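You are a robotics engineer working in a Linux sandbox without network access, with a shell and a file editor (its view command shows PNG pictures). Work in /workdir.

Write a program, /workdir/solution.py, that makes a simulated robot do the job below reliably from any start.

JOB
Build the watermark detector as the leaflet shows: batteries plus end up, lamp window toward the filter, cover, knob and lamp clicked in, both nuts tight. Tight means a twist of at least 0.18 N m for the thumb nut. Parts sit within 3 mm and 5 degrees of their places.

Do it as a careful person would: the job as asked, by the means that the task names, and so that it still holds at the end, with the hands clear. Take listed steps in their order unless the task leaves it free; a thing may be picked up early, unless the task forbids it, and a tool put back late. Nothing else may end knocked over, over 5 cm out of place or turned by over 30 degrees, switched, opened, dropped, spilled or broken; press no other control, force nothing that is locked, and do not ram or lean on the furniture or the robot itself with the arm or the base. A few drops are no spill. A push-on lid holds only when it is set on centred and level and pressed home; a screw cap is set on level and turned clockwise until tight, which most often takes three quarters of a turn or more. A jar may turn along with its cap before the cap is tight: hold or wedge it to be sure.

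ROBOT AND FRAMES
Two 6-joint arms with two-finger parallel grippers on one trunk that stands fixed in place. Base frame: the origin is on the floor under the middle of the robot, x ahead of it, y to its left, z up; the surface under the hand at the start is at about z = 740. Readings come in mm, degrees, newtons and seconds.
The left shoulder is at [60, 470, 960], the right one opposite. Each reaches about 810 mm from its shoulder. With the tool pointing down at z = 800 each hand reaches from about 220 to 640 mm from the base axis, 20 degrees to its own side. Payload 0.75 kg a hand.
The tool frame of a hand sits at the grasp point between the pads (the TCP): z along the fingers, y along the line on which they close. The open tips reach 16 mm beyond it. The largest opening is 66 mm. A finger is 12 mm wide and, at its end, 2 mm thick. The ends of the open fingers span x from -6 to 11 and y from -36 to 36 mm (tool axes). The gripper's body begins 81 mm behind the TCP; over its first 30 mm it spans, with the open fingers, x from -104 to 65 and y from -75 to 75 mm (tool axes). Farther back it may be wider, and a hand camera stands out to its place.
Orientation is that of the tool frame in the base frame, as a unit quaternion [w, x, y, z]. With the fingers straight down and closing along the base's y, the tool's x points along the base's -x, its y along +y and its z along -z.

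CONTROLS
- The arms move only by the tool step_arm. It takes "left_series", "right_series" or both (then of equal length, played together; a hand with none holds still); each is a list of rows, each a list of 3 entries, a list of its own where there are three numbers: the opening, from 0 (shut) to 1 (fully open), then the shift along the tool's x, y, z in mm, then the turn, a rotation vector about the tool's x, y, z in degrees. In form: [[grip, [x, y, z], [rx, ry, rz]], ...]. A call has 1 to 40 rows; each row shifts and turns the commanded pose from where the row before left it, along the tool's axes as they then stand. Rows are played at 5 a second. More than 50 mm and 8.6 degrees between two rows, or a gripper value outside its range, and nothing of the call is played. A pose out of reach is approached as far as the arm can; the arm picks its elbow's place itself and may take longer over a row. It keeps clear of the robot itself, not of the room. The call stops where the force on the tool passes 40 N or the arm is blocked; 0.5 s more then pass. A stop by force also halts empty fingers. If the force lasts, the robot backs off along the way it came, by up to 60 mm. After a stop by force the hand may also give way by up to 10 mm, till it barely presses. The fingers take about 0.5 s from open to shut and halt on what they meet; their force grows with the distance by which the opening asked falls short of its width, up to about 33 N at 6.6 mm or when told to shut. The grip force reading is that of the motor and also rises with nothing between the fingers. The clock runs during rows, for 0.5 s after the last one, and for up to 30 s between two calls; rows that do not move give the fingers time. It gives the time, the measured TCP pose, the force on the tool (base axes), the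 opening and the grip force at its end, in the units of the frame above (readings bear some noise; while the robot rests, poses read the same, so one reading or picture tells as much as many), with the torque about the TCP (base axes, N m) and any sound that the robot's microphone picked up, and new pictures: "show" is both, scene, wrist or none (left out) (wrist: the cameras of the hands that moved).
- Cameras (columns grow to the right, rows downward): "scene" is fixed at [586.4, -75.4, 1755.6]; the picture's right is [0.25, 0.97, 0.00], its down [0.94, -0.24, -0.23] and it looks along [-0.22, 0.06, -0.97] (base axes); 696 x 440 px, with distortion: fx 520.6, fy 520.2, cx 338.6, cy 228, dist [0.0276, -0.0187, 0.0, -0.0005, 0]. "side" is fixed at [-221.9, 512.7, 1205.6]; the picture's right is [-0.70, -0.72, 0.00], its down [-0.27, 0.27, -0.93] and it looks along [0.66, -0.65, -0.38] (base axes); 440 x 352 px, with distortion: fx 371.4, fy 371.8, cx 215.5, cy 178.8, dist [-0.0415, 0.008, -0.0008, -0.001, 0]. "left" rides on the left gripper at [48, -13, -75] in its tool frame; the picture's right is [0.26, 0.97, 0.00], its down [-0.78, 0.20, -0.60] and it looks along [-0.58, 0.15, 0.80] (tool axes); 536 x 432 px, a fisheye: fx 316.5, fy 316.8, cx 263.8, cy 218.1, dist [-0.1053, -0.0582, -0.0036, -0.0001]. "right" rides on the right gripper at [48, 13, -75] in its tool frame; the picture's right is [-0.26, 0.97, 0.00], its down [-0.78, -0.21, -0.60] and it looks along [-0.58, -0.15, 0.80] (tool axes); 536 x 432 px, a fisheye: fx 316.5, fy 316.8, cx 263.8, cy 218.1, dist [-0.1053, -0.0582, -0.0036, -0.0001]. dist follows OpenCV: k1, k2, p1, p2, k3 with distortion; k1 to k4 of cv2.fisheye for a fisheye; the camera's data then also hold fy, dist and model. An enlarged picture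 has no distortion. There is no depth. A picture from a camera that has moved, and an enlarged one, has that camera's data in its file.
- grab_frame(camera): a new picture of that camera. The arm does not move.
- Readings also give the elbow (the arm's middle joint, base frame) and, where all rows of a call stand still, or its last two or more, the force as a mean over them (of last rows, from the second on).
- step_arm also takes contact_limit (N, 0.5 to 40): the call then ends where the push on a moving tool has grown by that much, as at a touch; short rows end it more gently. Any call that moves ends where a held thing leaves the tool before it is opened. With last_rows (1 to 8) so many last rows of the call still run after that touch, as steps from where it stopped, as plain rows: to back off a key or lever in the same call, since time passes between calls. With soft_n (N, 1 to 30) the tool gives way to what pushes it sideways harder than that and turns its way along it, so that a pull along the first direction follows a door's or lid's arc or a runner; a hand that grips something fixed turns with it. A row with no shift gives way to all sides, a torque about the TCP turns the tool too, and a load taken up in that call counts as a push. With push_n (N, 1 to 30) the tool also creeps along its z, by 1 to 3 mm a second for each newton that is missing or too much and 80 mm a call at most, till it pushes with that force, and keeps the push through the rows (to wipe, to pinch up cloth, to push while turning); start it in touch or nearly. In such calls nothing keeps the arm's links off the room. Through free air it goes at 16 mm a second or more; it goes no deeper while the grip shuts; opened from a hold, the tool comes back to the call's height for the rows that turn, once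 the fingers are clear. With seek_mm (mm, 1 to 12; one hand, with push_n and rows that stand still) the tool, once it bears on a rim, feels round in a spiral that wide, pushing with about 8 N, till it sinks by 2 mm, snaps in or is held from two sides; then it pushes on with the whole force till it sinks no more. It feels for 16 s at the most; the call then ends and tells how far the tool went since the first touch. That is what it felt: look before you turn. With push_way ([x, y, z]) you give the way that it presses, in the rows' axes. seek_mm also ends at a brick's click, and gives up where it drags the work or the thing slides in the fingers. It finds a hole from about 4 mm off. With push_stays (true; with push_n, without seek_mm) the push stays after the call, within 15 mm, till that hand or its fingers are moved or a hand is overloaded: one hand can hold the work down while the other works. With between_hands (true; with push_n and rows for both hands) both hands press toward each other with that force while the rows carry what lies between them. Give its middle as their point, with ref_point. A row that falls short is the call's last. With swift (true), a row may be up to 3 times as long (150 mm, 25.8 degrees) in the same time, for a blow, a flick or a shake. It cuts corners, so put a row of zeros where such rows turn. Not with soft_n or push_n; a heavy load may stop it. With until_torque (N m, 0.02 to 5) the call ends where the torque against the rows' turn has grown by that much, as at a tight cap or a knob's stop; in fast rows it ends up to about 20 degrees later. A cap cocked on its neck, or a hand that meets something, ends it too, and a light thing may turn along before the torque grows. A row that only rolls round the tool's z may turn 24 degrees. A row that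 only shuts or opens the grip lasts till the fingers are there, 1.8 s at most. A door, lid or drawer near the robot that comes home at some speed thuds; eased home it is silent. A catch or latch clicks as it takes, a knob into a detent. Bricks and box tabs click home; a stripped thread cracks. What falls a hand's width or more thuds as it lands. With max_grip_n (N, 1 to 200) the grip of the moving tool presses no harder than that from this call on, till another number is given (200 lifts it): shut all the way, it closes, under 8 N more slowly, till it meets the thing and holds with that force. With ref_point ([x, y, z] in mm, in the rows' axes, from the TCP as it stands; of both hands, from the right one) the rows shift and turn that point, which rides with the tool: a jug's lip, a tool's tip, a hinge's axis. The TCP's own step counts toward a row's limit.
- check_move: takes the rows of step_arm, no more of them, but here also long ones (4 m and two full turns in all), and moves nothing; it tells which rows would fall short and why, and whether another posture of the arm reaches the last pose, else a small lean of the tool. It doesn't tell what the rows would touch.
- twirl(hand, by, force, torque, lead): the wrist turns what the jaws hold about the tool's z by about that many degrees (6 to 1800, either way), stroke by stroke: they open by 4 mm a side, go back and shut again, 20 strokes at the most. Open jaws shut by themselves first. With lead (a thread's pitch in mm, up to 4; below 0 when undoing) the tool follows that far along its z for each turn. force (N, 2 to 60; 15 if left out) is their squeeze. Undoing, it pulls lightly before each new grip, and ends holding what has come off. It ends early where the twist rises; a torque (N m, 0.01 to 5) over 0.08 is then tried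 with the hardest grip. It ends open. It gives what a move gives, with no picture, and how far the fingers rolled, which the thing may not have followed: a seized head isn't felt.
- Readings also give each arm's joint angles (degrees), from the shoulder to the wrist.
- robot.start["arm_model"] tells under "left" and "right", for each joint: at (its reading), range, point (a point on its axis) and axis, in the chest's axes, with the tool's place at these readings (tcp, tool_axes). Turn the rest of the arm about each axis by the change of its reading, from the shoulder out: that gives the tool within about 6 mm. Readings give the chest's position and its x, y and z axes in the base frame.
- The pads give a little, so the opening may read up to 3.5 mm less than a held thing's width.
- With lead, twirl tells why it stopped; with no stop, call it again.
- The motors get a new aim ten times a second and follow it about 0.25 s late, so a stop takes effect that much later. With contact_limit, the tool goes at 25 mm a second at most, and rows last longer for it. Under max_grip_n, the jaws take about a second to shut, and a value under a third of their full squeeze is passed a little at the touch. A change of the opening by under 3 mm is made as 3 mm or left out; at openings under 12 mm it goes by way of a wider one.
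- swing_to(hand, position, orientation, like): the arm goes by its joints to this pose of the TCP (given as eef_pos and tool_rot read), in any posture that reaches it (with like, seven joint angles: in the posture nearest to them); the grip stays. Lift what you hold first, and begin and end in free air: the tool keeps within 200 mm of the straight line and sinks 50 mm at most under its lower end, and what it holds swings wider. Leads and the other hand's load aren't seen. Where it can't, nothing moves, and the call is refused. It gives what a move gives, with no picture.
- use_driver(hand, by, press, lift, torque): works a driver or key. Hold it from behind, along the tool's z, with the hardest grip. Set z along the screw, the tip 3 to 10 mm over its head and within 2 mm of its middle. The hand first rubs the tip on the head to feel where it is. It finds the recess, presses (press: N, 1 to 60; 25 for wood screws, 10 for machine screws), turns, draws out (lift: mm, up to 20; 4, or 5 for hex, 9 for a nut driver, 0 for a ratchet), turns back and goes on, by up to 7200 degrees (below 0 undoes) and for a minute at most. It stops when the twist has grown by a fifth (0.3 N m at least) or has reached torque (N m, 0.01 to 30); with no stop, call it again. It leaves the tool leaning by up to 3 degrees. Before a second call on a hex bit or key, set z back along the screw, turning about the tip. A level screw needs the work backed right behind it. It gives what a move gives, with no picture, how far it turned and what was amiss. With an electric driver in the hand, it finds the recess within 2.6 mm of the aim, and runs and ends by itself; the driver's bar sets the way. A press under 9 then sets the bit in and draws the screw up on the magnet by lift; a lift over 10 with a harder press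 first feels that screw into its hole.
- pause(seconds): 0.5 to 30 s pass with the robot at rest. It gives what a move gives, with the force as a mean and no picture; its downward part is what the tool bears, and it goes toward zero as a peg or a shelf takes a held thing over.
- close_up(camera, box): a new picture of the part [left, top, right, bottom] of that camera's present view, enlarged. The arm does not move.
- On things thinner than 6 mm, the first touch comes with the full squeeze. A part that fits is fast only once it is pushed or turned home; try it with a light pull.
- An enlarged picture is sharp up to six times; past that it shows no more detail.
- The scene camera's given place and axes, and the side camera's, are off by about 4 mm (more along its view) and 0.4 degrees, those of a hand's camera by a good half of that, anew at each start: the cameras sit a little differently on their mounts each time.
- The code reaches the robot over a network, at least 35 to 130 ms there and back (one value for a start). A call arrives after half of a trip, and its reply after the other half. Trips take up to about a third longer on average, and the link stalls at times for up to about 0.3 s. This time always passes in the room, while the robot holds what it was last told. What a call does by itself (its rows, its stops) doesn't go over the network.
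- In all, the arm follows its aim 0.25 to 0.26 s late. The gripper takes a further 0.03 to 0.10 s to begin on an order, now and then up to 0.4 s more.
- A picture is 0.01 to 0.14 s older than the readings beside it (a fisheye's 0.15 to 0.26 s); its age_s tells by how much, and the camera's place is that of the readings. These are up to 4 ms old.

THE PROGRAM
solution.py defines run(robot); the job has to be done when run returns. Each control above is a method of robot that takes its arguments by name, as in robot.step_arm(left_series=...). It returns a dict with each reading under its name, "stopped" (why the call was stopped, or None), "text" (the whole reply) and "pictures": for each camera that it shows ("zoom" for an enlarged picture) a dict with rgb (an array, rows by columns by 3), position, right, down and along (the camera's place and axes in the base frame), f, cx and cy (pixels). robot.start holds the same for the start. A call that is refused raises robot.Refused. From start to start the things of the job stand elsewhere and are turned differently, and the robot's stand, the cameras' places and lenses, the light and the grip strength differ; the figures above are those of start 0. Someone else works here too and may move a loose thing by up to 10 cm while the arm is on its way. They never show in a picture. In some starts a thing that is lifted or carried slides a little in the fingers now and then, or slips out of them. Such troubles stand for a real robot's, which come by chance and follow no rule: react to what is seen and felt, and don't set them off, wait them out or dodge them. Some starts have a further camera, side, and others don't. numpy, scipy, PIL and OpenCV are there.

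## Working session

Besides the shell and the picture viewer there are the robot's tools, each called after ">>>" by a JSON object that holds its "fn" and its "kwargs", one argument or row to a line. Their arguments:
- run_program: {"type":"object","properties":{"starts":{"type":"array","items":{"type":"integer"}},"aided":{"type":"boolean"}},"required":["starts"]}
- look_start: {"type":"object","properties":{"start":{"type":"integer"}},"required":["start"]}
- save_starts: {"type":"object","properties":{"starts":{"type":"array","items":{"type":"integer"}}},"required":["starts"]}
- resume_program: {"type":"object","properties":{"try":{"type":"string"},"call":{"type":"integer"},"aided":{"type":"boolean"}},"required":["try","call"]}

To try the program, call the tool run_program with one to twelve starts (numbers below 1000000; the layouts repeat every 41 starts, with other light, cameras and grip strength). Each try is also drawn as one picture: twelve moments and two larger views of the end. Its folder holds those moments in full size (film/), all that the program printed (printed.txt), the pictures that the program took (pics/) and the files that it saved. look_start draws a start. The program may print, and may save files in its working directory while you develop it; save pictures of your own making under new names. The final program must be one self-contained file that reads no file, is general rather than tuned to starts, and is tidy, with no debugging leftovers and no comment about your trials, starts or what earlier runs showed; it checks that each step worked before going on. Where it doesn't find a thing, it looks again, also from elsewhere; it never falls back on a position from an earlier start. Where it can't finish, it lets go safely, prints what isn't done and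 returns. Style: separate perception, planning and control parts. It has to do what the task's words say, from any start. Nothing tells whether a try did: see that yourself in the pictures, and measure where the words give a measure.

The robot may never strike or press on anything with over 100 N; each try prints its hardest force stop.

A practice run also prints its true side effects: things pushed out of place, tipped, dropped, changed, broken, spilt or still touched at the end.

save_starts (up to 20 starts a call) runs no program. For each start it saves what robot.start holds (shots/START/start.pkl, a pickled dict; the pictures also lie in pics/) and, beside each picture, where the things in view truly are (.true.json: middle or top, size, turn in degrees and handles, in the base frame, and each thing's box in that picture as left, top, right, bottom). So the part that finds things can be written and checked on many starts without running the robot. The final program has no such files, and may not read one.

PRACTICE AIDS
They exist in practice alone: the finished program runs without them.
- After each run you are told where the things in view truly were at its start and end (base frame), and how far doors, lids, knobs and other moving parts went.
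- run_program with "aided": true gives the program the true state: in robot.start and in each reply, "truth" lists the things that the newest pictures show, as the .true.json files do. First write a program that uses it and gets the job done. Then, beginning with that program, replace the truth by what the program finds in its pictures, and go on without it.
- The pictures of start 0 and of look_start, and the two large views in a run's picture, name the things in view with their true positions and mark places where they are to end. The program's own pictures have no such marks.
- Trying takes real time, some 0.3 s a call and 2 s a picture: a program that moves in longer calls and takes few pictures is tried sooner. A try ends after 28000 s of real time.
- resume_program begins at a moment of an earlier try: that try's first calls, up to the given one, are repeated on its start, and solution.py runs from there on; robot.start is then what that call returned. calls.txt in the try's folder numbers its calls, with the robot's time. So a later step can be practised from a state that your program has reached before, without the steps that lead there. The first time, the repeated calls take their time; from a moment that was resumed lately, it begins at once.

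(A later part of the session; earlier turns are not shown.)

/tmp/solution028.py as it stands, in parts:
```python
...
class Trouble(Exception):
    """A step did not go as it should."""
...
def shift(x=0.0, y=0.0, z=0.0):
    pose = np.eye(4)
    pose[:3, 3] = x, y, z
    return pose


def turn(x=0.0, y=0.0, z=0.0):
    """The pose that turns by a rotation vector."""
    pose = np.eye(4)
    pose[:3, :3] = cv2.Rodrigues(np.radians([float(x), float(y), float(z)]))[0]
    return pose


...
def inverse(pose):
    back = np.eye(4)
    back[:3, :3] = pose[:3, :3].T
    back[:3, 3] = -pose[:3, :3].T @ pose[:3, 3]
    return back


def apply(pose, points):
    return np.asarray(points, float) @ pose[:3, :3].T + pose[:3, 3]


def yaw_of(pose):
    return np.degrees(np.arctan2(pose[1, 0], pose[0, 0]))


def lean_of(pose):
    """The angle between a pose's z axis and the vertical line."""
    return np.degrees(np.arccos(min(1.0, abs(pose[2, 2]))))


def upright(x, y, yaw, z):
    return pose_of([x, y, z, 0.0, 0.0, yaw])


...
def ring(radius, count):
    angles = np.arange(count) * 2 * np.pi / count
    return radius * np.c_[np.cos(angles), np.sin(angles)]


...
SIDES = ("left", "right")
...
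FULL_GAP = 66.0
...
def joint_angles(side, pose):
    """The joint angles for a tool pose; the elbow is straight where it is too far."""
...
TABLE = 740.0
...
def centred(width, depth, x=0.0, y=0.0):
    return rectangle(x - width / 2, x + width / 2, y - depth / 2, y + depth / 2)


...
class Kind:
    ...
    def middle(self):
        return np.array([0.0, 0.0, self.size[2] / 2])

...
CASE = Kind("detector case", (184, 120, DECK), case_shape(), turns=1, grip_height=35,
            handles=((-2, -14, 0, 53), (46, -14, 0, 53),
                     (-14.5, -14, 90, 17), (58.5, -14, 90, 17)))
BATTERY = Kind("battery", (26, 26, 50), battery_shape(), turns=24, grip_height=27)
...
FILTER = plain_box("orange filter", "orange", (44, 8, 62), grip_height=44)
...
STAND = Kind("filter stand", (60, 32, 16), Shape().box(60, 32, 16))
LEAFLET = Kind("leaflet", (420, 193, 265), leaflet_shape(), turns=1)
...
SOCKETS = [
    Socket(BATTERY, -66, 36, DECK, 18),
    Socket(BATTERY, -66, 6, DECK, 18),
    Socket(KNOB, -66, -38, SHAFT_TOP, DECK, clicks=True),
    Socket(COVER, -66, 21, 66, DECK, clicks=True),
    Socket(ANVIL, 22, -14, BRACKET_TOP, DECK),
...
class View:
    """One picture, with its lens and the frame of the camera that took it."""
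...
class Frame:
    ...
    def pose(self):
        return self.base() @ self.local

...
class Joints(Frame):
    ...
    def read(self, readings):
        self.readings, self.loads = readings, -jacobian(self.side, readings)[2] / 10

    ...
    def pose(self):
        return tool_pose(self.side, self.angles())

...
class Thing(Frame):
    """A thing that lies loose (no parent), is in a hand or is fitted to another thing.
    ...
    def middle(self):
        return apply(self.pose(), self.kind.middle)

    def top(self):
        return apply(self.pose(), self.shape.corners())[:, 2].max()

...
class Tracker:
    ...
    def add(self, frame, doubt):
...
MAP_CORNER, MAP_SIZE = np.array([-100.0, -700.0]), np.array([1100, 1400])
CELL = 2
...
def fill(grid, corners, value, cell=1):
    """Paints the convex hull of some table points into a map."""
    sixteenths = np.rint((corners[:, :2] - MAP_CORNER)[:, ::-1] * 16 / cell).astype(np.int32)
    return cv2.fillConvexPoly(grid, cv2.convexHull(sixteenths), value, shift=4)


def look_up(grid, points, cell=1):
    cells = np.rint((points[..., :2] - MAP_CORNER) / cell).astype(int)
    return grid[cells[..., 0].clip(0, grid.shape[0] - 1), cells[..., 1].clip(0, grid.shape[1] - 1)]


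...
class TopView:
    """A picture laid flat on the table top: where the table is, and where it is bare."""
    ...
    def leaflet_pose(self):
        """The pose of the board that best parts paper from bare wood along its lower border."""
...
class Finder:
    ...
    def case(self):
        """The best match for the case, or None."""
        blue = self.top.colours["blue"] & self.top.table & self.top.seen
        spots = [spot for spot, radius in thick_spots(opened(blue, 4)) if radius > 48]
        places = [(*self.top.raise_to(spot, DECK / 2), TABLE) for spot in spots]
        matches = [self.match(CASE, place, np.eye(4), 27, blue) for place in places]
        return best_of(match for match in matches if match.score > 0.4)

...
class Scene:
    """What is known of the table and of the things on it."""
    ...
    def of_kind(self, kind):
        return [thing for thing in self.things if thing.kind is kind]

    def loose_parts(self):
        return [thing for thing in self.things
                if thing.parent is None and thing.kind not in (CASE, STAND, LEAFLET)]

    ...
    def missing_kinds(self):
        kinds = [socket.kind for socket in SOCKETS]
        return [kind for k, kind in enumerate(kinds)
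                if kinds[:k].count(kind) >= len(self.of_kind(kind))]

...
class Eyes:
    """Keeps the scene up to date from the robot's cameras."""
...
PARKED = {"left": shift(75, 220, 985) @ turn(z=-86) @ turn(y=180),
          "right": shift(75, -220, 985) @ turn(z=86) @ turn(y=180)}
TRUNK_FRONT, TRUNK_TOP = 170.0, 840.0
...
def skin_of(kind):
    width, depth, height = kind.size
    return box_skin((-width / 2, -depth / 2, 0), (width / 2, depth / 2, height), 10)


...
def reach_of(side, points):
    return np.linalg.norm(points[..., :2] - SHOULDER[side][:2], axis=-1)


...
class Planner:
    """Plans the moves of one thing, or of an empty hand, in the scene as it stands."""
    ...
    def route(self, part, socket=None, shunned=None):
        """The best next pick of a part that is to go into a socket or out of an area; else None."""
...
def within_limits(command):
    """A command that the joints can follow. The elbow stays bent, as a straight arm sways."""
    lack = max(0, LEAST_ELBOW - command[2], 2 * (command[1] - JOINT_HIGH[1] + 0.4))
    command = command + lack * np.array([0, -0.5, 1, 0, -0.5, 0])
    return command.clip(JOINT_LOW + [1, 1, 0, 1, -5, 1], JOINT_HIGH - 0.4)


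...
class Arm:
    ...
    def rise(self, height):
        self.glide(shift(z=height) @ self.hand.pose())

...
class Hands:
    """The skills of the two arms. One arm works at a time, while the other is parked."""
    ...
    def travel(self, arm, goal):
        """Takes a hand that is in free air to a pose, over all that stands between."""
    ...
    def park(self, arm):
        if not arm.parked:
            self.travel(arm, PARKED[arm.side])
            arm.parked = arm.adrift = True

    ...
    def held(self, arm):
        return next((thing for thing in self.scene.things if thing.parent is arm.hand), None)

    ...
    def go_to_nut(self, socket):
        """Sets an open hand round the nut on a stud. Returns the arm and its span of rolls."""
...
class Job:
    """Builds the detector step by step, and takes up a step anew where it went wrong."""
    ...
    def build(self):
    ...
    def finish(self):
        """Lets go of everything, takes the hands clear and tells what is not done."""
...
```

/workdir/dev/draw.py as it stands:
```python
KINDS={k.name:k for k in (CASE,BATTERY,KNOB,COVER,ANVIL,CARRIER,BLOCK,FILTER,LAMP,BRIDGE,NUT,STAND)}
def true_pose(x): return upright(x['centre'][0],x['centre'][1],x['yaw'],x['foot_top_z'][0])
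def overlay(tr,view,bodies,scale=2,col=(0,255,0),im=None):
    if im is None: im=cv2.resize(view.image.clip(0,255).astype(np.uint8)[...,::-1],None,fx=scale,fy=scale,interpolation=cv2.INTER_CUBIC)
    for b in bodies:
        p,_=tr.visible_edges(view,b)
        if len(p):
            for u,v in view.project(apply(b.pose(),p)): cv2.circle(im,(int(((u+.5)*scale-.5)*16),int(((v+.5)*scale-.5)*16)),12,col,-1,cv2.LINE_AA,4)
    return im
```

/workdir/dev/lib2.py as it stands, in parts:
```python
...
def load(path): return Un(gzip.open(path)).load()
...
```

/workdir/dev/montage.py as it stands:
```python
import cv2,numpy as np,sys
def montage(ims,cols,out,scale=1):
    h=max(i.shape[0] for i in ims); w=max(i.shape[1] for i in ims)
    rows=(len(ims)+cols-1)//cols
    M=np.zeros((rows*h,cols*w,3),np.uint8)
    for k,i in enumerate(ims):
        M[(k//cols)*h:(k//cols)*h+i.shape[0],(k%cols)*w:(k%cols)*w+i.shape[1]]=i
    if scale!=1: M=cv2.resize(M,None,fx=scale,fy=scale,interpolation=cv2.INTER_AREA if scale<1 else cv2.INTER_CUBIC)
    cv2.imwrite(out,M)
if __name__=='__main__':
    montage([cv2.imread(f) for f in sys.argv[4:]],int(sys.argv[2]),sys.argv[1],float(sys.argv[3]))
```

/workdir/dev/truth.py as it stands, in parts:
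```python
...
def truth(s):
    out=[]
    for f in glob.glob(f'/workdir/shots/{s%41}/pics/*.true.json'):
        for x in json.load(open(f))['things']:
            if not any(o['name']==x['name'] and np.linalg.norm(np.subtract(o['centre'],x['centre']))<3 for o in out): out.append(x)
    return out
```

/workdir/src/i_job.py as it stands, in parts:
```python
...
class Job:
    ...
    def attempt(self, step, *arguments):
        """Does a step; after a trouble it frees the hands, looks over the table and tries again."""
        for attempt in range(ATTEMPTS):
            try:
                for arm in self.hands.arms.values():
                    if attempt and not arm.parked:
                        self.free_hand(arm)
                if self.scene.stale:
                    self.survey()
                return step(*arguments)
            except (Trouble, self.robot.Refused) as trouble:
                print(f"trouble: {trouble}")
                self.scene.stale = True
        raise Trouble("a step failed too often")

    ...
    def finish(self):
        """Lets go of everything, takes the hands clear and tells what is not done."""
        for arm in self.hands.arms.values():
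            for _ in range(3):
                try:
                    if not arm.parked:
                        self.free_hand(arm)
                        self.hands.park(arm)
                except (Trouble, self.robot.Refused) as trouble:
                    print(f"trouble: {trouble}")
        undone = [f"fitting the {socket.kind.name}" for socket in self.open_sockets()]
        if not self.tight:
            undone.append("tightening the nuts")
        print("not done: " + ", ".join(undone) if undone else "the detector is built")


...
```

```bash
cd /workdir; ls dev; cat dev/lib.py; cat dev/lib2.py; for f in dev/t*.py; do echo "$f: $(head -1 $f | cut -c1-140)"; done; ls shots | tr '\n' ' '; cat src/b_kinematics.py
```

```text
KEEP
arm1.py
ba1.py
base0.py
batt.py
batt2.py
brief.sh
build.py
check.sh
col1.py
crop.py
draw.py
err1.pkl
err1.py
err2.pkl
err3.py
exp.py
files.py
fing1.py
fing2.py
fing3.py
fit0.py
geo1.py
geo2.py
key.sh
kinfit.py
lag1.py
lag2.py
lag3.py
lag4.py
lag5.py
lag6.py
lib.py
lib2.py
lint.py
measure1.py
montage.py
plot.py
s1.py
s2.py
s3.py
s4.py
s5.py
s6.py
s7.py
sub.py
t1.py
t10.py
t11.py
t12.py
t13.py
t14.py
t15.py
t2.py
t3.py
t4.py
t5.py
t6.py
t7.py
t8.py
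t9.py
trace.py
truth.py
v1.py
import glob,sys,pickle,time,os
sys.path.insert(0,'/workdir/dev')
for _f in sorted(glob.glob('/workdir/src/*.py')): exec(compile(open(_f).read(),_f,'exec'))
from montage import montage
from truth import truth
np.set_printoptions(suppress=True,linewidth=200,precision=2)
exec(open('/workdir/dev/draw.py').read())
exec(open('/workdir/dev/lib.py').read())
import gzip
class Un(pickle.Unpickler):
    def find_class(s,m,n):
        if n in globals() and isinstance(globals()[n],type) and not m.startswith(('numpy','scipy','builtins')): return globals()[n]
        return super().find_class(m,n)
    def persistent_load(s,i):
        if i in('robot','none'): return None
        if i[0]=='g': return globals()[i[2:]]
        if i[0]=='s': return SOCKETS[int(i[2:])]
        k=[k for k in globals().values() if isinstance(k,Kind) and k.name==i[2:]][0]
        return k if i[0]=='k' else k.shape
def load(path): return Un(gzip.open(path)).load()
def moves(path):
    f=open(path,'rb'); out=[]
    while True:
        try: out.append(pickle.load(f))
        except EOFError: return out
Thing.oriented=True
dev/t1.py: from t4 import *
dev/t10.py: exec(open('/workdir/dev/lib2.py').read())
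dev/t11.py: """rectified lamp fronts and carrier tops"""
dev/t12.py: exec(open('/workdir/dev/t11.py').read().split("if __name__")[0])
dev/t13.py: """offline refit: t13.py look.pkl[:kind] ..."""
dev/t14.py: """false finds of rummage: the part is far away"""
dev/t15.py: """planner outcomes on checkpoints: t15.py srcdir"""
dev/t2.py: from lib import *
dev/t3.py: from t2 import *
dev/t4.py: from t2 import *
dev/t5.py: from t2 import *
dev/t6.py: from t3 import *
dev/t7.py: """offline survey on recorded pictures: t7.py checkpoint..."""
dev/t8.py: """offline hand-camera seek: remove each loose part in view and see whether it is re-found"""
dev/t9.py: import sys,glob
dev/trace.py: # ---- dev instrumentation ----
dev/truth.py: import json,glob,numpy as np
0 1 10 11 12 13 14 15 16 17 18 19 2 20 21 22 23 24 25 26 27 28 29 3 30 31 32 33 34 35 36 37 38 39 4 5 6 7 8 9 # ======================================================================================
# The robot's build
# ======================================================================================

SIDES = ("left", "right")
SHOULDER = {"left": np.array([60.0, 470.0, 960.0]), "right": np.array([60.0, -470.0, 960.0])}
UPPER_ARM, ELBOW_OFFSET, FOREARM, HAND = 300.0, 59.55, 300.0, 199.9
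JOINT_LOW = np.array([-175.0, -104.0, 14.0, -175.0, 12.0, -175.0])
JOINT_HIGH = np.array([175.0, 70.0, 178.0, 175.0, 126.0, 175.0])
FULL_GAP = 66.0
TIP = 16.0
PAD = np.array([3.5, 0.0, 10.0])


def joint_frames(side, q):
    """The frames of the six joints and of the tool."""
    waist = shift(*SHOULDER[side]) @ turn(z=q[0])
    shoulder = waist @ turn(y=q[1])
    elbow = shoulder @ pose_of([ELBOW_OFFSET, 0, UPPER_ARM, 0, q[2], 0])
    forearm = elbow @ pose_of([0, 0, FOREARM, 0, 0, q[3]])
    wrist = forearm @ turn(y=q[4])
    roll = wrist @ turn(z=q[5])
    return waist, shoulder, elbow, forearm, wrist, roll, roll @ shift(z=HAND)


def tool_pose(side, q):
    return joint_frames(side, q)[-1]


def jacobian(side, q):
    """The tool's shift (mm) and turn (degrees) in base axes for a degree of each joint."""
    frames = joint_frames(side, q)
    axes = np.array([frame[:3, k] for frame, k in zip(frames, (2, 1, 1, 2, 1, 2))])
    levers = frames[-1][:3, 3] - np.array([frame[:3, 3] for frame in frames[:6]])
    return np.r_[np.radians(np.cross(axes, levers)).T, axes.T]


def joint_angles(side, pose):
    """The joint angles for a tool pose; the elbow is straight where it is too far."""
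    wrist = pose[:3, 3] - HAND * pose[:3, 2] - SHOULDER[side]
    upper = np.hypot(UPPER_ARM, ELBOW_OFFSET)
    stretch = (wrist @ wrist - upper**2 - FOREARM**2) / (2 * upper * FOREARM)
    bend = np.arccos(np.clip(stretch, -1, 1))
    slope = np.arctan2(np.hypot(*wrist[:2]), wrist[2])
    slope -= np.arctan2(FOREARM * np.sin(bend), upper + FOREARM * np.cos(bend))
    offset = np.arctan2(ELBOW_OFFSET, UPPER_ARM)
    arm = np.degrees([np.arctan2(wrist[1], wrist[0]), slope - offset, bend + offset])
    rest = (turn(z=arm[0]) @ turn(y=arm[1] + arm[2])).T @ pose
    return np.r_[arm, np.degrees([np.arctan2(rest[1, 2], rest[0, 2]),
                                  np.arccos(np.clip(rest[2, 2], -1, 1)),
                                  np.arctan2(rest[2, 1], -rest[2, 0])])]


def joint_margin(side, pose):
    """How far the tightest joint is from its limit; below zero the pose is out of reach."""
    q = joint_angles(side, pose)
    return (np.minimum(q - JOINT_LOW, JOINT_HIGH - q) * [1, 2.5, 1, 1, 1, 0.5]).min()
```

```bash
cd /workdir; cat dev/t3.py | head -80; cat dev/t2.py | head -50; cat dev/truth.py; ls -d runs/02[2-7]* | tr '\n' ' '; sed -n 1,150p src/c_models.py | grep -n "LEAFLET" ; grep -n "def leaflet" -A14 src/c_models.py; grep -n "= Kind" -A1 src/c_models.py
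```

```text
from t2 import *
def readq(r,side):
    q=r[side+'_tool_rot']; T=np.eye(4); T[:3,:3]=Rotation.from_quat([*q[1:],q[0]]).as_matrix(); T[:3,3]=r[side+'_eef_pos']
    j=r[side+'_joint angles']; sg=-1 if side=='left' else 1; q=np.array([sg*j[0],j[1],j[3],sg*j[4],j[5],sg*j[6]]); P=tool_pose(side,q)
    W=1/np.array([.06]*3+[.04]*3); A=jacobian(side,q)*W[:,None]; e=np.r_[T[:3,3]-P[:3,3],six_of(T@inverse(P))[3:]]*W
    return q+np.linalg.solve(A.T@A+np.eye(6)/.035**2,A.T@e)
C={}
def collect(tr,v,th,tag):
    eye=(inverse(th.pose())@v.camera.pose())[:3,3]
    for c,n,pts in th.shape.patches:
        ok=tr.in_sight(v,th,pts)&(unit(eye-pts)@n>.3)
        for p in pts[ok]:
            t=tones_of(v.image[v.cells(v.project(apply(th.pose(),p)))])[0]-v.wood+[*WOOD_HUE,0]; C.setdefault((th.kind.name,c,'top' if n[2] else 'side',tag),[]).append(t)
if __name__=='__main__':
  ims=[]
  for s in (43,45,50,51,56,67,76,78):
    log=pickle.load(open(f'/workdir/runs/011_start{s}/log.pkl','rb')); tr,f,Z=survey(log,False); case=tr.things[1]
    for th in tr.things[1:]: collect(tr,f.enlarge(th.middle(),0),th,'S')
    for e in log:
        if e[0] not in SIDES: continue
        h=tr.hands[e[0]]; r=e[1]; h.joints.read(readq(r,e[0])); tr.renew_play(h); t=time.time(); v=View(r['pictures'][e[0]],h.camera)
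        sc=[tr.align(v,b,needed=.3) for b in [h]+tr.things[1:]]
        for b,x in zip(tr.things[1:],sc[1:]):
            if x>.5: collect(tr,v,b,'H')
        if s in(43,76): print(s,e[0],'%.1fs'%(time.time()-t),'fing %.2f'%sc[0],' '.join('%s %.2f'%(b.kind.name.split()[-1][:4],x) for b,x in zip(tr.things[1:],sc[1:]) if len(tr.visible_edges(v,b)[0])>16),h.joints.local[:6].round(1),(six_of(h.camera.local)-CAMERA_MOUNT[e[0]])[:3].round(1))
        if s==43: ims.append(overlay(tr,v,[h]+tr.things))
  montage([ims[i] for i in (0,2,3,5)],2,'../view/m.png',.9)
  for k in sorted(C): a=np.array(C[k]); print(k,len(a),*[np.percentile(a[:,i],[3,50,97]) for i in range(3)])
from lib import *
def campose(p):
    P=np.eye(4); P[:3,:3]=Rotation.from_matrix(np.array([p['right'],p['down'],p['along']]).T).as_matrix(); P[:3,3]=p['position']; return P
def survey(log,verbose=True):
    tr=Tracker(); p=log[1][1]['pictures']['scene']; cam=tr.add(Frame(None,campose(p)),[8,8,0,0,0,.4]); v=View(p,cam)
    Z=[View(e[1]['pictures']['zoom'],cam) for e in log if e[0]=='zoom']
    def enlarge(pt,r):
        d=[np.abs((z.project(pt)[0]-[348,220])/[348,220]).max() for z in Z]
        return Z[np.argmin(d)] if min(d)<.85 else v
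    t=time.time(); f=Finder(tr,v,enlarge); L=f.top.leaflet_pose(); t1=time.time()
    if L is not None: tr.add(Thing(LEAFLET,None,L),on_table(4,1))
    case=f.adopt(cm:=f.case()); t2=time.time()
    miss=f.parts([k.kind for k in SOCKETS],case.pose()[:2,3]); t3=time.time()
    T=log[1][1]['truth']
    if verbose:
        print('times %.1f %.1f %.1f'%(t1-t,t2-t1,t3-t2),'missing',[k.name for k in miss],len(f.all),'case %.2f'%cm.score,'leaflet',None if L is None else (apply(L,[0,96,0])[:2],yaw_of(L)),[(x['centre'],x['yaw']) for x in T if 'leaflet' in x['name']])
        o=''
        for th in tr.things[1:]:
            x=min([x for x in T if x['name']==th.kind.name],key=lambda x:np.hypot(*(x['centre'][:2]-th.pose()[:2,3])))
            e=th.pose()[:2,3]-x['centre'][:2]
            if th is case: e0=e
            ey=0 if th.kind.is_round else wrap(yaw_of(th.pose())-x['yaw'],360/th.kind.turns)
            if np.hypot(*(e-e0))>5 or abs(ey)>2 or abs(th.pose()[2,3]-x['foot_top_z'][0])>1: o+='BAD %s %s %.0f z%.0f; '%(th.kind.name,e-e0,ey,th.pose()[2,3])
        o+=' | '.join(' '.join('%s %.2f'%(m.kind.name.split()[-1][:4],m.score) for m in h[:2]) for h in f.all)
        print(o)
    return tr,f,Z
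if __name__=='__main__':
  for s in (43,45,50,51,56,67,76,78):
    log=pickle.load(open(f'/workdir/runs/011_start{s}/log.pkl','rb')); print(s); tr,f,Z=survey(log)
import json,glob,numpy as np
def truth(s):
    out=[]
    for f in glob.glob(f'/workdir/shots/{s%41}/pics/*.true.json'):
        for x in json.load(open(f))['things']:
            if not any(o['name']==x['name'] and np.linalg.norm(np.subtract(o['centre'],x['centre']))<3 for o in out): out.append(x)
    return out
runs/022_start10 runs/022_start13 runs/022_start14 runs/022_start16 runs/022_start17 runs/022_start18 runs/022_start19 runs/022_start20 runs/022_start21 runs/022_start22 runs/023_start24 runs/023_start25 runs/023_start26 runs/023_start27 runs/023_start28 runs/023_start29 runs/023_start30 runs/023_start31 runs/024_start32 runs/024_start33 runs/025_start24 runs/025_start25 runs/025_start26 runs/025_start27 runs/025_start28 runs/025_start29 runs/025_start30 runs/025_start31 runs/026_start24 runs/026_start25 runs/026_start26 runs/026_start27 runs/026_start28 runs/026_start29 runs/026_start30 runs/026_start31 runs/026_start34 runs/026_start35 runs/027_start119 runs/027_start36 runs/027_start38 runs/027_start39 runs/027_start52 runs/027_start53 runs/027_start64 runs/027_start86 runs/027_start91 runs/027_start97 197:def leaflet_shape():
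198-    board = [(-210, 0, 1), (210, 0, 1), (210, 135, 265), (-210, 135, 265)]
199-    shape = Shape(spacing=10.0).loop(board)
200-    shape.solids.append(Solid(board + [(-210, 193, 0), (210, 193, 0)]))
201-    return shape
202-
203-
204-@dataclass(eq=False)
205-class Kind:
206-    """A sort of thing.
207-
208-    It looks the same in `turns` turns about its z axis, and also upside down if it is `plain`.
209-    The edges of its `mark` tell one face from the opposite one. Fingers take it across its middle
210-    or at one of its `handles` (x, y, yaw, width), with their tips `grip_height` above its foot.
211-    """
267:CASE = Kind("detector case", (184, 120, DECK), case_shape(), turns=1, grip_height=35,
268-            handles=((-2, -14, 0, 53), (46, -14, 0, 53),
--
270:BATTERY = Kind("battery", (26, 26, 50), battery_shape(), turns=24, grip_height=27)
271:KNOB = Kind("dimmer knob", (22, 22, 16), knob_shape(), turns=24, grip_height=4,
272-            mark=Shape().circle(3.3, 0))
273:COVER = Kind("battery cover", (34, 64, 40), cover_shape(), grip_height=16,
274-             mark=Shape().outline(centred(29, 59), 0))
--
276:CARRIER = Kind("stamp carrier", (54, 44, 10), carrier_shape(),
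277-               mark=Shape().outline(centred(26.2, 31.2), 10))
--
280:LAMP = Kind("plug-in lamp", (40, 20, 52), lamp_shape(), turns=1, grip_height=30,
281-            mark=Shape().loop([(x, -10, z) for x, z in rectangle(-13.8, 13.8, 33.8, 47.3)]))
282:BRIDGE = Kind("pressure bridge", (106, 44, 9), bridge_shape(), plain=True,
283-              handles=((34.5, 0, 90, 37), (-34.5, 0, 90, 37)))
284:NUT = Kind("thumb nut", (27, 27, 14), nut_shape(), turns=24, grip_height=4.5,
285-           mark=Shape().circle(8, 0).circle(8.1, 2.9))
286:STAND = Kind("filter stand", (60, 32, 16), Shape().box(60, 32, 16))
287:LEAFLET = Kind("leaflet", (420, 193, 265), leaflet_shape(), turns=1)
288:TABLE_TOP = Kind("table", (2000, 2000, TABLE), Shape().bulk(centred(2000, 2000), 0, TABLE))
289-STAND_FLOOR = 4.0
```

```bash
cd /workdir; ls runs/022_start20/st | grep -v look | head -20 | tr '\n' ' '; cat > /tmp/a.py <<'E'
exec(open('/workdir/dev/lib2.py').read())
print([(x['name'],x['centre'],x.get('yaw')) for x in truth(20) if 'batt' in x['name'] or 'leafl' in x['name']])
print(truth(20)[0])
f=sorted(glob.glob('runs/022_start20/st/*_fit.pkl'))[0]
job,(socket,)=load(f); sc=job.scene
L=sc.of_kind(LEAFLET)[0]; print(L.pose()[:3,3],yaw_of(L.pose()),apply(L.pose(),[0,96.5,133]))
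for part in sc.of_kind(BATTERY):
    print(part.middle(),apply(inverse(L.pose()),part.middle()))
    r=Planner(sc,part).route(part,socket); print(r and (r.side,r.cost,r.direct,lean_of(r.grasp.tool)))
print([s for s in range(40) if not any('detector leaflet' in x['name'] for x in truth(s))])
E
python3 /tmp/a.py
```

```text
0002_survey.pkl 0032_make_room.pkl 0050_fit.pkl 0094_fit.pkl 0175_free_hand.pkl 0192_survey.pkl 0202_fit.pkl 0248_fit.pkl 0292_fit.pkl 0332_fit.pkl 0373_fit.pkl 0447_fit.pkl 0517_fit.pkl 0554_fit.pkl 0600_fit.pkl 0664_fit.pkl 0703_run_down.pkl 0766_fit.pkl 0832_run_down.pkl 0896_tighten.pkl [('battery', [295.0, -15.0, 765.0], 98.0), ('battery', [681.0, 288.0, 765.0], 30.0), ('battery cover', [429.0, 311.0, 760.0], 91.0)]
{'name': 'detector case', 'centre': [432.0, 119.0, 792.0], 'size': [184.0, 120.0, 104.0], 'yaw': 75.0, 'tilt': 0, 'foot_top_z': [740.0, 844.0], 'box': [163, 179, 249, 249]}
[615. -24. 740.] -75.0 [708.21   0.98 873.  ]
[680.03 284.63 765.  ] [-281.28  142.69   25.  ]
('left', np.float64(11.252582606567405), False, np.float64(19.999999999999993))
[290.95 -17.86 764.96] [ -89.8  -311.42   24.96]
('left', np.float64(1.0945980019856657e-06), True, np.float64(0.0))
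[0, 1, 2, 3, 4, 5, 6, 7, 8, 9, 10, 12, 13, 14, 15, 16, 17, 18, 20, 22, 23, 25, 26, 28, 29, 30, 31, 34, 35, 36, 37, 38]
```

```bash
cd /workdir; sed -n 1,215p src/d_tracking.py | grep -n "class \|def " ; sed -n '/^class Frame/,/^class View/p' src/d_tracking.py | head -150; sed -n '/^class Tracker/,/def linearise/p' src/d_tracking.py | head -90
```

```text
19:def on_table(spread, twist):
24:def in_space(spread, twist):
29:def tones_of(rgb):
35:def colours_of(rgb, wood):
57:class View:
60:    def __init__(self, picture, camera):
77:    def slopes(self):
80:    def pixels(self, points):
92:    def project(self, points):
95:    def cells(self, pixels):
101:    def colours_at(self, points):
105:    def edge_layers(self):
117:    def edge_maps(self, blur):
123:    def edge_scores(self, pixels, normals, rates, steps, blur):
134:    def sample(self, pixels):
138:    def nearest_edges(self, pixels, normals, spread):
156:class Frame:
160:    def __init__(self, parent, local):
163:    def base(self):
166:    def pose(self):
169:    def pivot(self, local):
173:    def moved(self, local, step):
176:    def twists(self):
182:    def chain(self):
186:class Joints(Frame):
190:    def __init__(self, side):
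194:    def read(self, readings):
197:    def angles(self):
200:    def readings_for(self, pose):
204:    def pose(self):
207:    def moved(self, local, step):
210:    def twists(self):
class Frame:
    """A pose within a parent frame. The filter shifts and turns it along the parent's axes."""
    freedoms = 6

    def __init__(self, parent, local):
        self.parent, self.local, self.slot = parent, local, None

    def base(self):
        return self.parent.pose() if self.parent else np.eye(4)

    def pose(self):
        return self.base() @ self.local

    def pivot(self, local):
        """The point of the parent frame about which it turns."""
        return local[:3, 3]

    def moved(self, local, step):
        return shift(*self.pivot(local)) @ pose_of(step) @ shift(*-self.pivot(local)) @ local

    def twists(self):
        """How the world's origin would shift, and the world turn, with each freedom."""
        base = self.base()
        spins, pivot = np.radians(base[:3, :3]), apply(base, self.pivot(self.local))
        return np.block([[base[:3, :3], np.cross(pivot, spins.T).T], [np.zeros((3, 3)), spins]])

    def chain(self):
        return [self] + (self.parent.chain() if self.parent else [])


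class Joints(Frame):
    """An arm whose joints lie off their readings by an offset and by a sag under gravity."""
    freedoms = 12

    def __init__(self, side):
        super().__init__(None, np.zeros(self.freedoms))
        self.side, self.readings, self.loads = side, np.zeros(6), np.zeros(6)

    def read(self, readings):
        self.readings, self.loads = readings, -jacobian(self.side, readings)[2] / 10

    def angles(self):
        return self.readings + self.local[:6] + self.local[6:] * self.loads

    def readings_for(self, pose):
        angles = joint_angles(self.side, pose)
        return angles - self.local[:6] + self.local[6:] * jacobian(self.side, angles)[2] / 10

    def pose(self):
        return tool_pose(self.side, self.angles())

    def moved(self, local, step):
        return local + step

    def twists(self):
        rates = jacobian(self.side, self.angles())
        spins = np.radians(rates[3:])
        twists = np.r_[rates[:3] + np.cross(self.pose()[:3, 3], spins.T).T, spins]
        return np.c_[twists, twists * self.loads]


class Thing(Frame):
    """A thing that lies loose (no parent), is in a hand or is fitted to another thing.

    It is `oriented` once it is known which way its mark faces.
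    """

    def __init__(self, kind, parent, local):
        super().__init__(parent, local)
        self.kind, self.shape = kind, kind.shape
        self.oriented = kind.mark is None

    def pivot(self, local):
        return PAD if isinstance(self.parent, Hand) else local[:3, 3]

    def middle(self):
        return apply(self.pose(), self.kind.middle)

    def top(self):
        return apply(self.pose(), self.shape.corners())[:, 2].max()

    def bottom(self):
        return apply(self.pose(), self.shape.corners())[:, 2].min()

    def lies_flat(self):
        """Whether it has one of its faces on the table, or on the floor of the filter's stand."""
        return abs(self.pose()[2, :3]).max() > 0.999 and self.bottom() < TABLE + 2 * STAND_FLOOR


class Hand(Frame):
    """The true tool frame, which has some play about where the joints put it."""

    def __init__(self, side):
        super().__init__(Joints(side), np.eye(4))
        self.side, self.joints = side, self.parent
        self.camera = Frame(self, pose_of(CAMERA_MOUNT[side]))
        self.shape, self.seen_at = fingers_shape(FULL_GAP), np.zeros(6)

    def readings_for(self, pose):
        return self.joints.readings_for(pose @ inverse(self.local))


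class Tracker:
    """Keeps all frames with their covariance, and corrects them by the edges in pictures."""

    def __init__(self):
        self.covariance, self.frames, self.things = np.zeros((0, 0)), [], []
        self.random = np.random.default_rng(0)
        self.hands = {side: Hand(side) for side in SIDES}
        for hand in self.hands.values():
            self.add(hand.joints, OFFSET_DOUBT + SAG_DOUBT)
            self.add(hand, HAND_PLAY)
            self.add(hand.camera, MOUNT_DOUBT)

    def add(self, frame, doubt):
        frame.slot = len(self.covariance) + np.arange(frame.freedoms)
        self.covariance = np.pad(self.covariance, (0, frame.freedoms))
        self.frames.append(frame)
        if isinstance(frame, Thing):
            self.things.append(frame)
        self.loosen(frame, doubt)
        return frame

    def remove(self, thing):
        self.things.remove(thing)
        self.frames.remove(thing)
        self.covariance = np.delete(np.delete(self.covariance, thing.slot, 0), thing.slot, 1)
        for frame in self.frames:
            frame.slot = frame.slot - thing.freedoms * (frame.slot[0] > thing.slot[0])

    def loosen(self, frame, doubt):
        self.covariance[frame.slot, frame.slot] += np.square(doubt)

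    def attach(self, thing, parent, doubt, pose=None):
        """Makes a thing ride on another frame from now on."""
        pose = thing.pose() if pose is None else pose
        thing.parent = parent
        thing.local = inverse(thing.base()) @ pose
        self.covariance[thing.slot, :] = self.covariance[:, thing.slot] = 0.0
        self.loosen(thing, doubt)

    def renew_play(self, hand):
        """Forgets a hand's play as far as the arm has moved since its last picture."""
        kept = 0.97 * np.exp(-np.linalg.norm(hand.joints.readings - hand.seen_at) / 25)
        hand.local, hand.seen_at = pose_of(kept * six_of(hand.local)), hand.joints.readings
        self.covariance[hand.slot, :] *= kept
        self.covariance[:, hand.slot] *= kept
        self.loosen(hand, HAND_PLAY * np.sqrt(1 - kept**2))

    def snapshot(self):
class Tracker:
    """Keeps all frames with their covariance, and corrects them by the edges in pictures."""

    def __init__(self):
        self.covariance, self.frames, self.things = np.zeros((0, 0)), [], []
        self.random = np.random.default_rng(0)
        self.hands = {side: Hand(side) for side in SIDES}
        for hand in self.hands.values():
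            self.add(hand.joints, OFFSET_DOUBT + SAG_DOUBT)
            self.add(hand, HAND_PLAY)
            self.add(hand.camera, MOUNT_DOUBT)

    def add(self, frame, doubt):
        frame.slot = len(self.covariance) + np.arange(frame.freedoms)
        self.covariance = np.pad(self.covariance, (0, frame.freedoms))
        self.frames.append(frame)
        if isinstance(frame, Thing):
            self.things.append(frame)
        self.loosen(frame, doubt)
        return frame

    def remove(self, thing):
        self.things.remove(thing)
        self.frames.remove(thing)
        self.covariance = np.delete(np.delete(self.covariance, thing.slot, 0), thing.slot, 1)
        for frame in self.frames:
            frame.slot = frame.slot - thing.freedoms * (frame.slot[0] > thing.slot[0])

    def loosen(self, frame, doubt):
        self.covariance[frame.slot, frame.slot] += np.square(doubt)

    def attach(self, thing, parent, doubt, pose=None):
        """Makes a thing ride on another frame from now on."""
        pose = thing.pose() if pose is None else pose
        thing.parent = parent
        thing.local = inverse(thing.base()) @ pose
        self.covariance[thing.slot, :] = self.covariance[:, thing.slot] = 0.0
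        self.loosen(thing, doubt)

    def renew_play(self, hand):
        """Forgets a hand's play as far as the arm has moved since its last picture."""
        kept = 0.97 * np.exp(-np.linalg.norm(hand.joints.readings - hand.seen_at) / 25)
        hand.local, hand.seen_at = pose_of(kept * six_of(hand.local)), hand.joints.readings
        self.covariance[hand.slot, :] *= kept
        self.covariance[:, hand.slot] *= kept
        self.loosen(hand, HAND_PLAY * np.sqrt(1 - kept**2))

    def snapshot(self):
        return self.covariance.copy(), {frame: frame.local for frame in self.frames}

    def restore(self, snapshot):
        """Goes back to a snapshot, and forgets the things that were added since."""
        self.covariance, self.frames = snapshot[0].copy(), list(snapshot[1])
        self.things[:] = [frame for frame in self.frames if isinstance(frame, Thing)]
        for frame, local in snapshot[1].items():
            frame.local = local

    def in_sight(self, view, body, points):
        """Which of a body's own points show in a view."""
        pose, eye = body.pose(), view.camera.pose()[:3, 3]
        world = apply(pose, points)
        shown = view.valid[view.cells(view.project(world))]
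        bearings = unit(world - eye)
        for screen in dict.fromkeys(self.things + [body, view.camera.parent or body]):
            place = screen.pose()
            outline = unit(apply(place, screen.shape.corners()) - eye)
            axis = unit(outline.mean(axis=0))
            behind = shown & (bearings @ axis > (outline @ axis).min() - 0.002)
            if behind.any():
                back = inverse(place)
                for solid in screen.shape.solids:
                    shown[behind] &= ~solid.hides(apply(back, world[behind]), apply(back, eye),
                                                  -0.15 if screen is body else 0.8)
        return shown

    def visible_edges(self, view, body):
        points, tangents = body.shape.edges((inverse(body.pose()) @ view.camera.pose())[:3, 3])
        shown = self.in_sight(view, body, points)
        return points[shown], tangents[shown]

    def wood_near(self, view, point):
        """The tone of the bare table round a point, which tells the colour of the light there."""
        rings = np.concatenate([ring(radius, 24) for radius in np.geomspace(25, 300, 16)])
        around = np.c_[rings + point[:2], np.full(len(rings), TABLE)]
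        around = around[self.in_sight(view, Thing(TABLE_TOP, None, np.eye(4)), around)][:90]
        if not len(around):
            return np.r_[WOOD_HUE, WOOD_LIGHT]
        return np.median(tones_of(view.colours_at(around)), axis=0)

    def colour_score(self, view, thing):
```

```bash
cd /workdir; cat > /tmp/a.py <<'E'
exec(open('/workdir/dev/lib2.py').read())
import json
from PIL import Image
def pic(f):
    c=json.load(open(f[:-4]+'.json')); c['rgb']=np.array(Image.open(f).convert('RGB')); return c
out={}
for f in sorted(glob.glob('runs/0*_start*/pics/003_scene.png')):
    s=int(f.split('start')[1].split('/')[0]); p=pic(f); sc=Scene()
    class R: start={'pictures':{'scene':p}}
    e=Eyes(R,sc); top=TopView(View(p,e.camera)); L=top.leaflet_pose()
    out.setdefault(s%41,[]).append((s,L,top.table,top.seen))
for k in sorted(out):
    T=[(x['centre'][:2],x['yaw'],x['size']) for x in truth(k) if 'detector leaflet' in x['name']] if k<40 else []
    print(k,[(s,*apply(L,[0,96.5,133])[:2].round().tolist(),round(float(yaw_of(L)),1)) if L is not None else None for s,L,_,_ in out[k]][-4:],T)
pickle.dump(out,open('/tmp/leaf.pkl','wb'))
E
time python3 /tmp/a.py
```

```text
0 [(0, 761.0, 53.0, -91.5), (0, 761.0, 53.0, -91.5), (0, 761.0, 53.0, -91.5), (0, 761.0, 53.0, -91.5)] []
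1 [(1, 781.0, 51.0, -93.0), (1, 781.0, 51.0, -93.0), (206, 766.0, 51.0, -93.0)] []
2 [(43, 826.0, -61.0, -93.0), (2, 836.0, -69.0, -93.0), (2, 836.0, -69.0, -93.0), (2, 836.0, -69.0, -93.0)] []
3 [(3, 804.0, 87.0, -76.5), (3, 804.0, 87.0, -76.5)] []
4 [(45, 761.0, -40.0, -85.5), (4, 776.0, -43.0, -87.0), (4, 776.0, -43.0, -87.0), (86, 756.0, -35.0, -87.0)] []
5 [(5, 756.0, 37.0, -82.5), (5, 756.0, 37.0, -82.5)] []
6 [(6, 721.0, 45.0, -87.0), (6, 721.0, 45.0, -87.0)] []
7 [(7, 796.0, -56.0, -90.0), (7, 796.0, -56.0, -90.0)] []
8 [(8, 764.0, -4.0, -78.0), (8, 764.0, -4.0, -78.0)] []
9 [(50, 791.0, -109.0, -88.5), (91, 796.0, -112.0, -90.0), (173, 786.0, -109.0, -88.5)] []
10 [(51, 764.0, 28.0, -78.0), (10, 764.0, 28.0, -78.0)] []
11 [(11, 701.0, -29.0, -88.5), (11, 701.0, -29.0, -88.5), (52, 716.0, -21.0, -88.5)] [([711.0, -21.0], -88.0, [420.0, 193.0, 265.0])]
12 [(12, 865.0, -50.0, -100.5), (12, 865.0, -50.0, -100.5), (53, 860.0, -50.0, -100.5), (217, 849.0, -68.0, -102.0)] []
13 [(13, 701.0, 13.0, -91.5)] []
14 [(14, 786.0, -66.0, -96.0)] []
15 [(56, 776.0, -104.0, -94.5), (15, 786.0, -106.0, -96.0), (97, 791.0, -106.0, -96.0)] []
16 [(16, 755.0, -135.0, -99.0)] []
17 [(17, 746.0, 53.0, -91.5), (140, 736.0, 64.0, -90.0)] []
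18 [(18, 726.0, -56.0, -94.5)] []
19 [(19, 731.0, 45.0, -91.5)] [([735.0, 45.0], -90.0, [420.0, 193.0, 265.0])]
20 [(20, 708.0, 1.0, -75.0), (184, 694.0, -9.0, -76.5)] []
21 [(21, 770.0, -25.0, -81.0)] [([773.0, -21.0], -80.0, [420.0, 193.0, 265.0])]
22 [(22, 751.0, -51.0, -91.5)] []
23 [(23, 796.0, -21.0, -93.0), (64, 801.0, -24.0, -94.5), (228, 796.0, -13.0, -93.0)] []
24 [(24, 771.0, -110.0, -84.0), (24, 771.0, -110.0, -84.0), (24, 771.0, -110.0, -84.0)] [([774.0, -95.0], -84.0, [420.0, 193.0, 265.0])]
25 [(25, 749.0, -7.0, -103.5), (25, 749.0, -7.0, -103.5), (25, 749.0, -7.0, -103.5)] []
26 [(26, 806.0, 50.0, -84.0), (26, 806.0, 50.0, -84.0), (26, 806.0, 50.0, -84.0)] []
27 [(27, 740.0, 82.0, -79.5), (27, 740.0, 82.0, -79.5), (27, 740.0, 82.0, -79.5)] [([744.0, 78.0], -79.0, [420.0, 193.0, 265.0])]
28 [(28, 761.0, -107.0, -87.0), (28, 761.0, -107.0, -87.0), (28, 761.0, -107.0, -87.0), (151, 761.0, -107.0, -87.0)] []
29 [(29, 756.0, -85.0, -97.5), (29, 756.0, -85.0, -97.5), (29, 756.0, -85.0, -97.5)] []
30 [(30, 796.0, -101.0, -97.5), (30, 796.0, -101.0, -97.5), (30, 796.0, -101.0, -97.5)] []
31 [(31, 711.0, 173.0, -82.5), (31, 711.0, 173.0, -82.5), (31, 711.0, 173.0, -82.5), (195, 695.0, 183.0, -81.0)] []
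32 [(32, 780.0, -199.0, -99.0)] [([775.0, -187.0], -97.0, [420.0, 193.0, 265.0])]
33 [(33, 761.0, -138.0, -96.0)] [([760.0, -138.0], -96.0, [420.0, 193.0, 265.0])]
34 [(34, 821.0, 16.0, -85.5)] []
35 [(76, 721.0, -221.0, -88.5), (35, 711.0, -227.0, -87.0)] []
36 [(36, 766.0, -99.0, -91.5)] []
37 [(78, 814.0, -175.0, -103.5), (37, 809.0, -183.0, -103.5), (37, 809.0, -183.0, -103.5), (119, 819.0, -175.0, -103.5)] []
38 [(38, 821.0, -107.0, -82.5)] []
39 [(39, 746.0, -168.0, -94.5), (162, 746.0, -168.0, -94.5)] [([746.0, -161.0], -94.0, [420.0, 193.0, 265.0])]
40 [(40, 766.0, -27.0, -91.5)] []
real	3m1.450s
user	2m20.392s
sys	0m2.119s
```

```bash
cd /workdir; cat > dev/plansim.py <<'E'
"""plansim.py srcdir mode seeds layouts... : the job with ideal arms and noisy true places (planning only)
mode 0: noise only, 1: someone moves a part by up to 10 cm before it is fetched"""
import sys,io,contextlib
exec(open('/workdir/dev/lib.py').read().replace('/workdir/src',sys.argv[1])); cv2.setNumThreads(1)
LEAF=pickle.load(open('/tmp/leaf.pkl','rb')); KINDS={k.name:k for k in list(globals().values()) if isinstance(k,Kind)}
class FakeArm(Arm):
    def __init__(s,hand):
        s.hand,s.side=hand,hand.side; s.opening=s.gap=FULL_GAP; s.parked=s.adrift=False; s.clicks=0; s.width=0; s.swing(PARKED[s.side])
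    def swing(s,pose): s.command=s.readings=joint_angles(s.side,pose); s.hand.joints.read(s.readings); s.adrift=False
    def move(s,poses,pace):
        s.command=s.readings=within_limits(joint_angles(s.side,poses[-1])); s.hand.joints.read(s.readings); s.parked=False
        if s.opening: s.gap=s.opening
    def set_fingers(s,o): s.opening=o; s.gap=o or s.width-1
    def press(s,f): s.clicks+=1
    def dip(s,*a,**k): return 0
    def roll(s,a,*b): return a,False
    def nothing(s,*a,**k): pass
    trim=relax=rub=learn_sag=nothing
class FakeHands(Hands):
    def __init__(s,scene): s.scene,s.tracker=scene,scene.tracker; s.arms={k:FakeArm(h) for k,h in s.tracker.hands.items()}; s.takes=[]
    def look(s,arm,focus=None): return {focus,s.scene.case}
    def mind_table(s): pass
    def reach(s,arm,goal,slack):
        arm.move([goal],1)
        if np.linalg.norm((arm.hand.pose()-goal)[:3,3])>2: raise Trouble('unreached')
    def grip(s,arm,thing,grasp): arm.width=grasp.width; s.takes.append((thing.kind.name.split()[-1][:5],round(lean_of(grasp.tool)))); Hands.grip(s,arm,thing,grasp)
    def lower(s,arm,goal): arm.move([goal@inverse(s.held(arm).local)],1)
    def enter(s,arm,socket,seat): s.travel(arm,s.scene.case.pose()@shift(z=socket.mouth-socket.seat+20)@seat@inverse(s.held(arm).local))
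    def turn_nut(s,nut,socket,angle): arm,_=s.go_to_nut(socket); nut.local=shift(z=-min(angle/360,nut.local[2,3]-91))@nut.local; arm.rise(36); return False
    def draw_tight(s,nut,socket): s.turn_nut(nut,socket,0); return .3
class R:
    class Refused(Exception): pass
class FakeJob(Job):
    def __init__(s,k,seed,mode):
        s.robot=R; sc=s.scene=Scene(); s.tracker=sc.tracker; s.hands=FakeHands(sc); s.fitted={}; s.tight=False
        rng=s.rng=np.random.default_rng([k,seed]); _,L,table,seen=LEAF[k][rng.integers(len(LEAF[k]))]
        sc.table,sc.watched=table,table&seen; sc.ground[:int(TRUNK_FRONT-MAP_CORNER[0])]=TRUNK_TOP
        off=shift(*rng.normal(0,4,2))
        s.tracker.add(Thing(LEAFLET,None,off@L@shift(rng.normal(0,7),rng.normal(0,4))@turn(z=rng.normal(0,.9))),0)
        for x in truth(k):
            kind=KINDS.get(x['name']); pose=off@upright(*(x['centre'][:2]+rng.normal(0,1,2)),x['yaw']+rng.normal(0,.7),x['foot_top_z'][0])
            if kind:
                t=s.tracker.add(Thing(kind,None,pose),0); t.oriented=True
                if kind is CASE: sc.case=t
            elif 'leaflet' not in x['name']: fill(sc.ground,apply(pose,np.c_[centred(x['size'][0]+24,x['size'][1]+24),np.zeros(4)]),TABLE+30)
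        if not sc.of_kind(STAND) and sc.of_kind(FILTER): s.tracker.add(Thing(STAND,None,shift(z=-4)@sc.of_kind(FILTER)[0].pose()),0)
        s.victim=SOCKETS[rng.choice([0,1,2,3,4,5,6,8,9,10,11])] if mode else None; s.note=''
    def survey(s):
        for arm in s.hands.arms.values(): s.hands.park(arm)
        s.scene.stale=False
    def fetch(s,socket):
        if socket is s.victim:
            s.victim=None; sc=s.scene; part=[p for p in sc.loose_parts() if p.kind is socket.kind][0]; ob=Planner(sc,part).obstacles
            for _ in range(50):
                a=s.rng.uniform(0,6.283); pose=shift(*s.rng.uniform(40,100)*np.array([np.cos(a),np.sin(a)]))@part.pose()@turn(z=s.rng.normal(0,20))
                pts=(apply(pose,skin_of(part.kind))[:,None,:2]+ring(12,8)).reshape(-1,2)
                if (look_up(ob.tight,pts)<=TABLE).all() and look_up(sc.table,pts,CELL).all() and min(reach_of(k,pose[:3,3]) for k in SIDES)<680:
                    part.local=pose; L=sc.of_kind(LEAFLET)[0].pose()
                    s.note='moved %s to %s reach %.0f leaf %s case %s'%(part.kind.name,pose[:2,3].round(),min(reach_of(k,pose[:3,3]) for k in SIDES),(inverse(L)@pose)[:2,3].round(),(inverse(sc.case.pose())@pose)[:2,3].round()); break
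        return Job.fetch(s,socket)
ATTEMPTS=3
def trial(k,seed,mode):
    job=FakeJob(k,seed,mode); o=io.StringIO()
    if job.scene.missing_kinds(): return job,'incomplete truth'
    with contextlib.redirect_stdout(o):
        try: job.build()
        except Trouble: pass
        job.finish()
    return job,'; '.join(dict.fromkeys(o.getvalue().replace('trouble: ','').replace('fitting the ','').splitlines()))[:130]
if __name__=='__main__':
    a,b=map(int,sys.argv[3].split(':'))
    for k in map(int,sys.argv[4:]):
        for seed in range(a,b):
            t=time.time(); job,r=trial(k,seed,int(sys.argv[2]))
            print(k,seed,'%.0fs'%(time.time()-t),'takes',len(job.hands.takes),'maxlean',max([l for _,l in job.hands.takes]+[0]),r,job.note,flush=True)
E
export OMP_NUM_THREADS=1 OPENBLAS_NUM_THREADS=1; time python3 dev/plansim.py /tmp/src028 0 0:6 20
```

```text
20 0 22s takes 18 maxlean 20 the nuts take twists of 0.30 and 0.30 N m; the detector is built 
20 1 19s takes 20 maxlean 20 the nuts take twists of 0.30 and 0.30 N m; the detector is built 
20 2 16s takes 17 maxlean 20 the nuts take twists of 0.30 and 0.30 N m; the detector is built 
20 3 17s takes 18 maxlean 20 the nuts take twists of 0.30 and 0.30 N m; the detector is built 
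20 4 14s takes 19 maxlean 20 the nuts take twists of 0.30 and 0.30 N m; the detector is built 
20 5 15s takes 18 maxlean 20 the nuts take twists of 0.30 and 0.30 N m; the detector is built 
real	1m43.632s
user	1m26.412s
sys	0m5.176s
```

```bash
cd /workdir; export OMP_NUM_THREADS=1 OPENBLAS_NUM_THREADS=1; (python3 dev/plansim.py /tmp/src028 1 0:4 $(seq 0 19) > /tmp/ps_a.txt 2>&1 &  python3 dev/plansim.py /tmp/src028 1 0:4 $(seq 20 39) > /tmp/ps_b.txt 2>&1; wait); cat /tmp/ps_a.txt /tmp/ps_b.txt | wc -l
```

```text
Still running in the background as job /tmp/bash_jobs.1000/c3f09ccd5805 (pid 30701).
```

```bash
cd /workdir; cat /tmp/ps_a.txt /tmp/ps_b.txt | wc -l; cat /tmp/ps_a.txt /tmp/ps_b.txt | grep -v "maxlean [0-9]* the nuts take"
```

```text
94
21 1 349s takes 28 maxlean 30 the battery cover cannot be taken as it must be held; not done: battery cover, anvil plate, stamp carrier, acrylic block, orange f moved battery to [285. 124.] reach 412 leaf [-233. -362.] case [157.  72.]
21 3 365s takes 29 maxlean 30 the battery cover cannot be taken as it must be held; not done: battery cover, anvil plate, stamp carrier, acrylic block, orange f 
23 0 236s takes 29 maxlean 45 the stamp carrier cannot be taken as it must be held; not done: stamp carrier, acrylic block, orange filter, plug-in lamp, pressur 
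```

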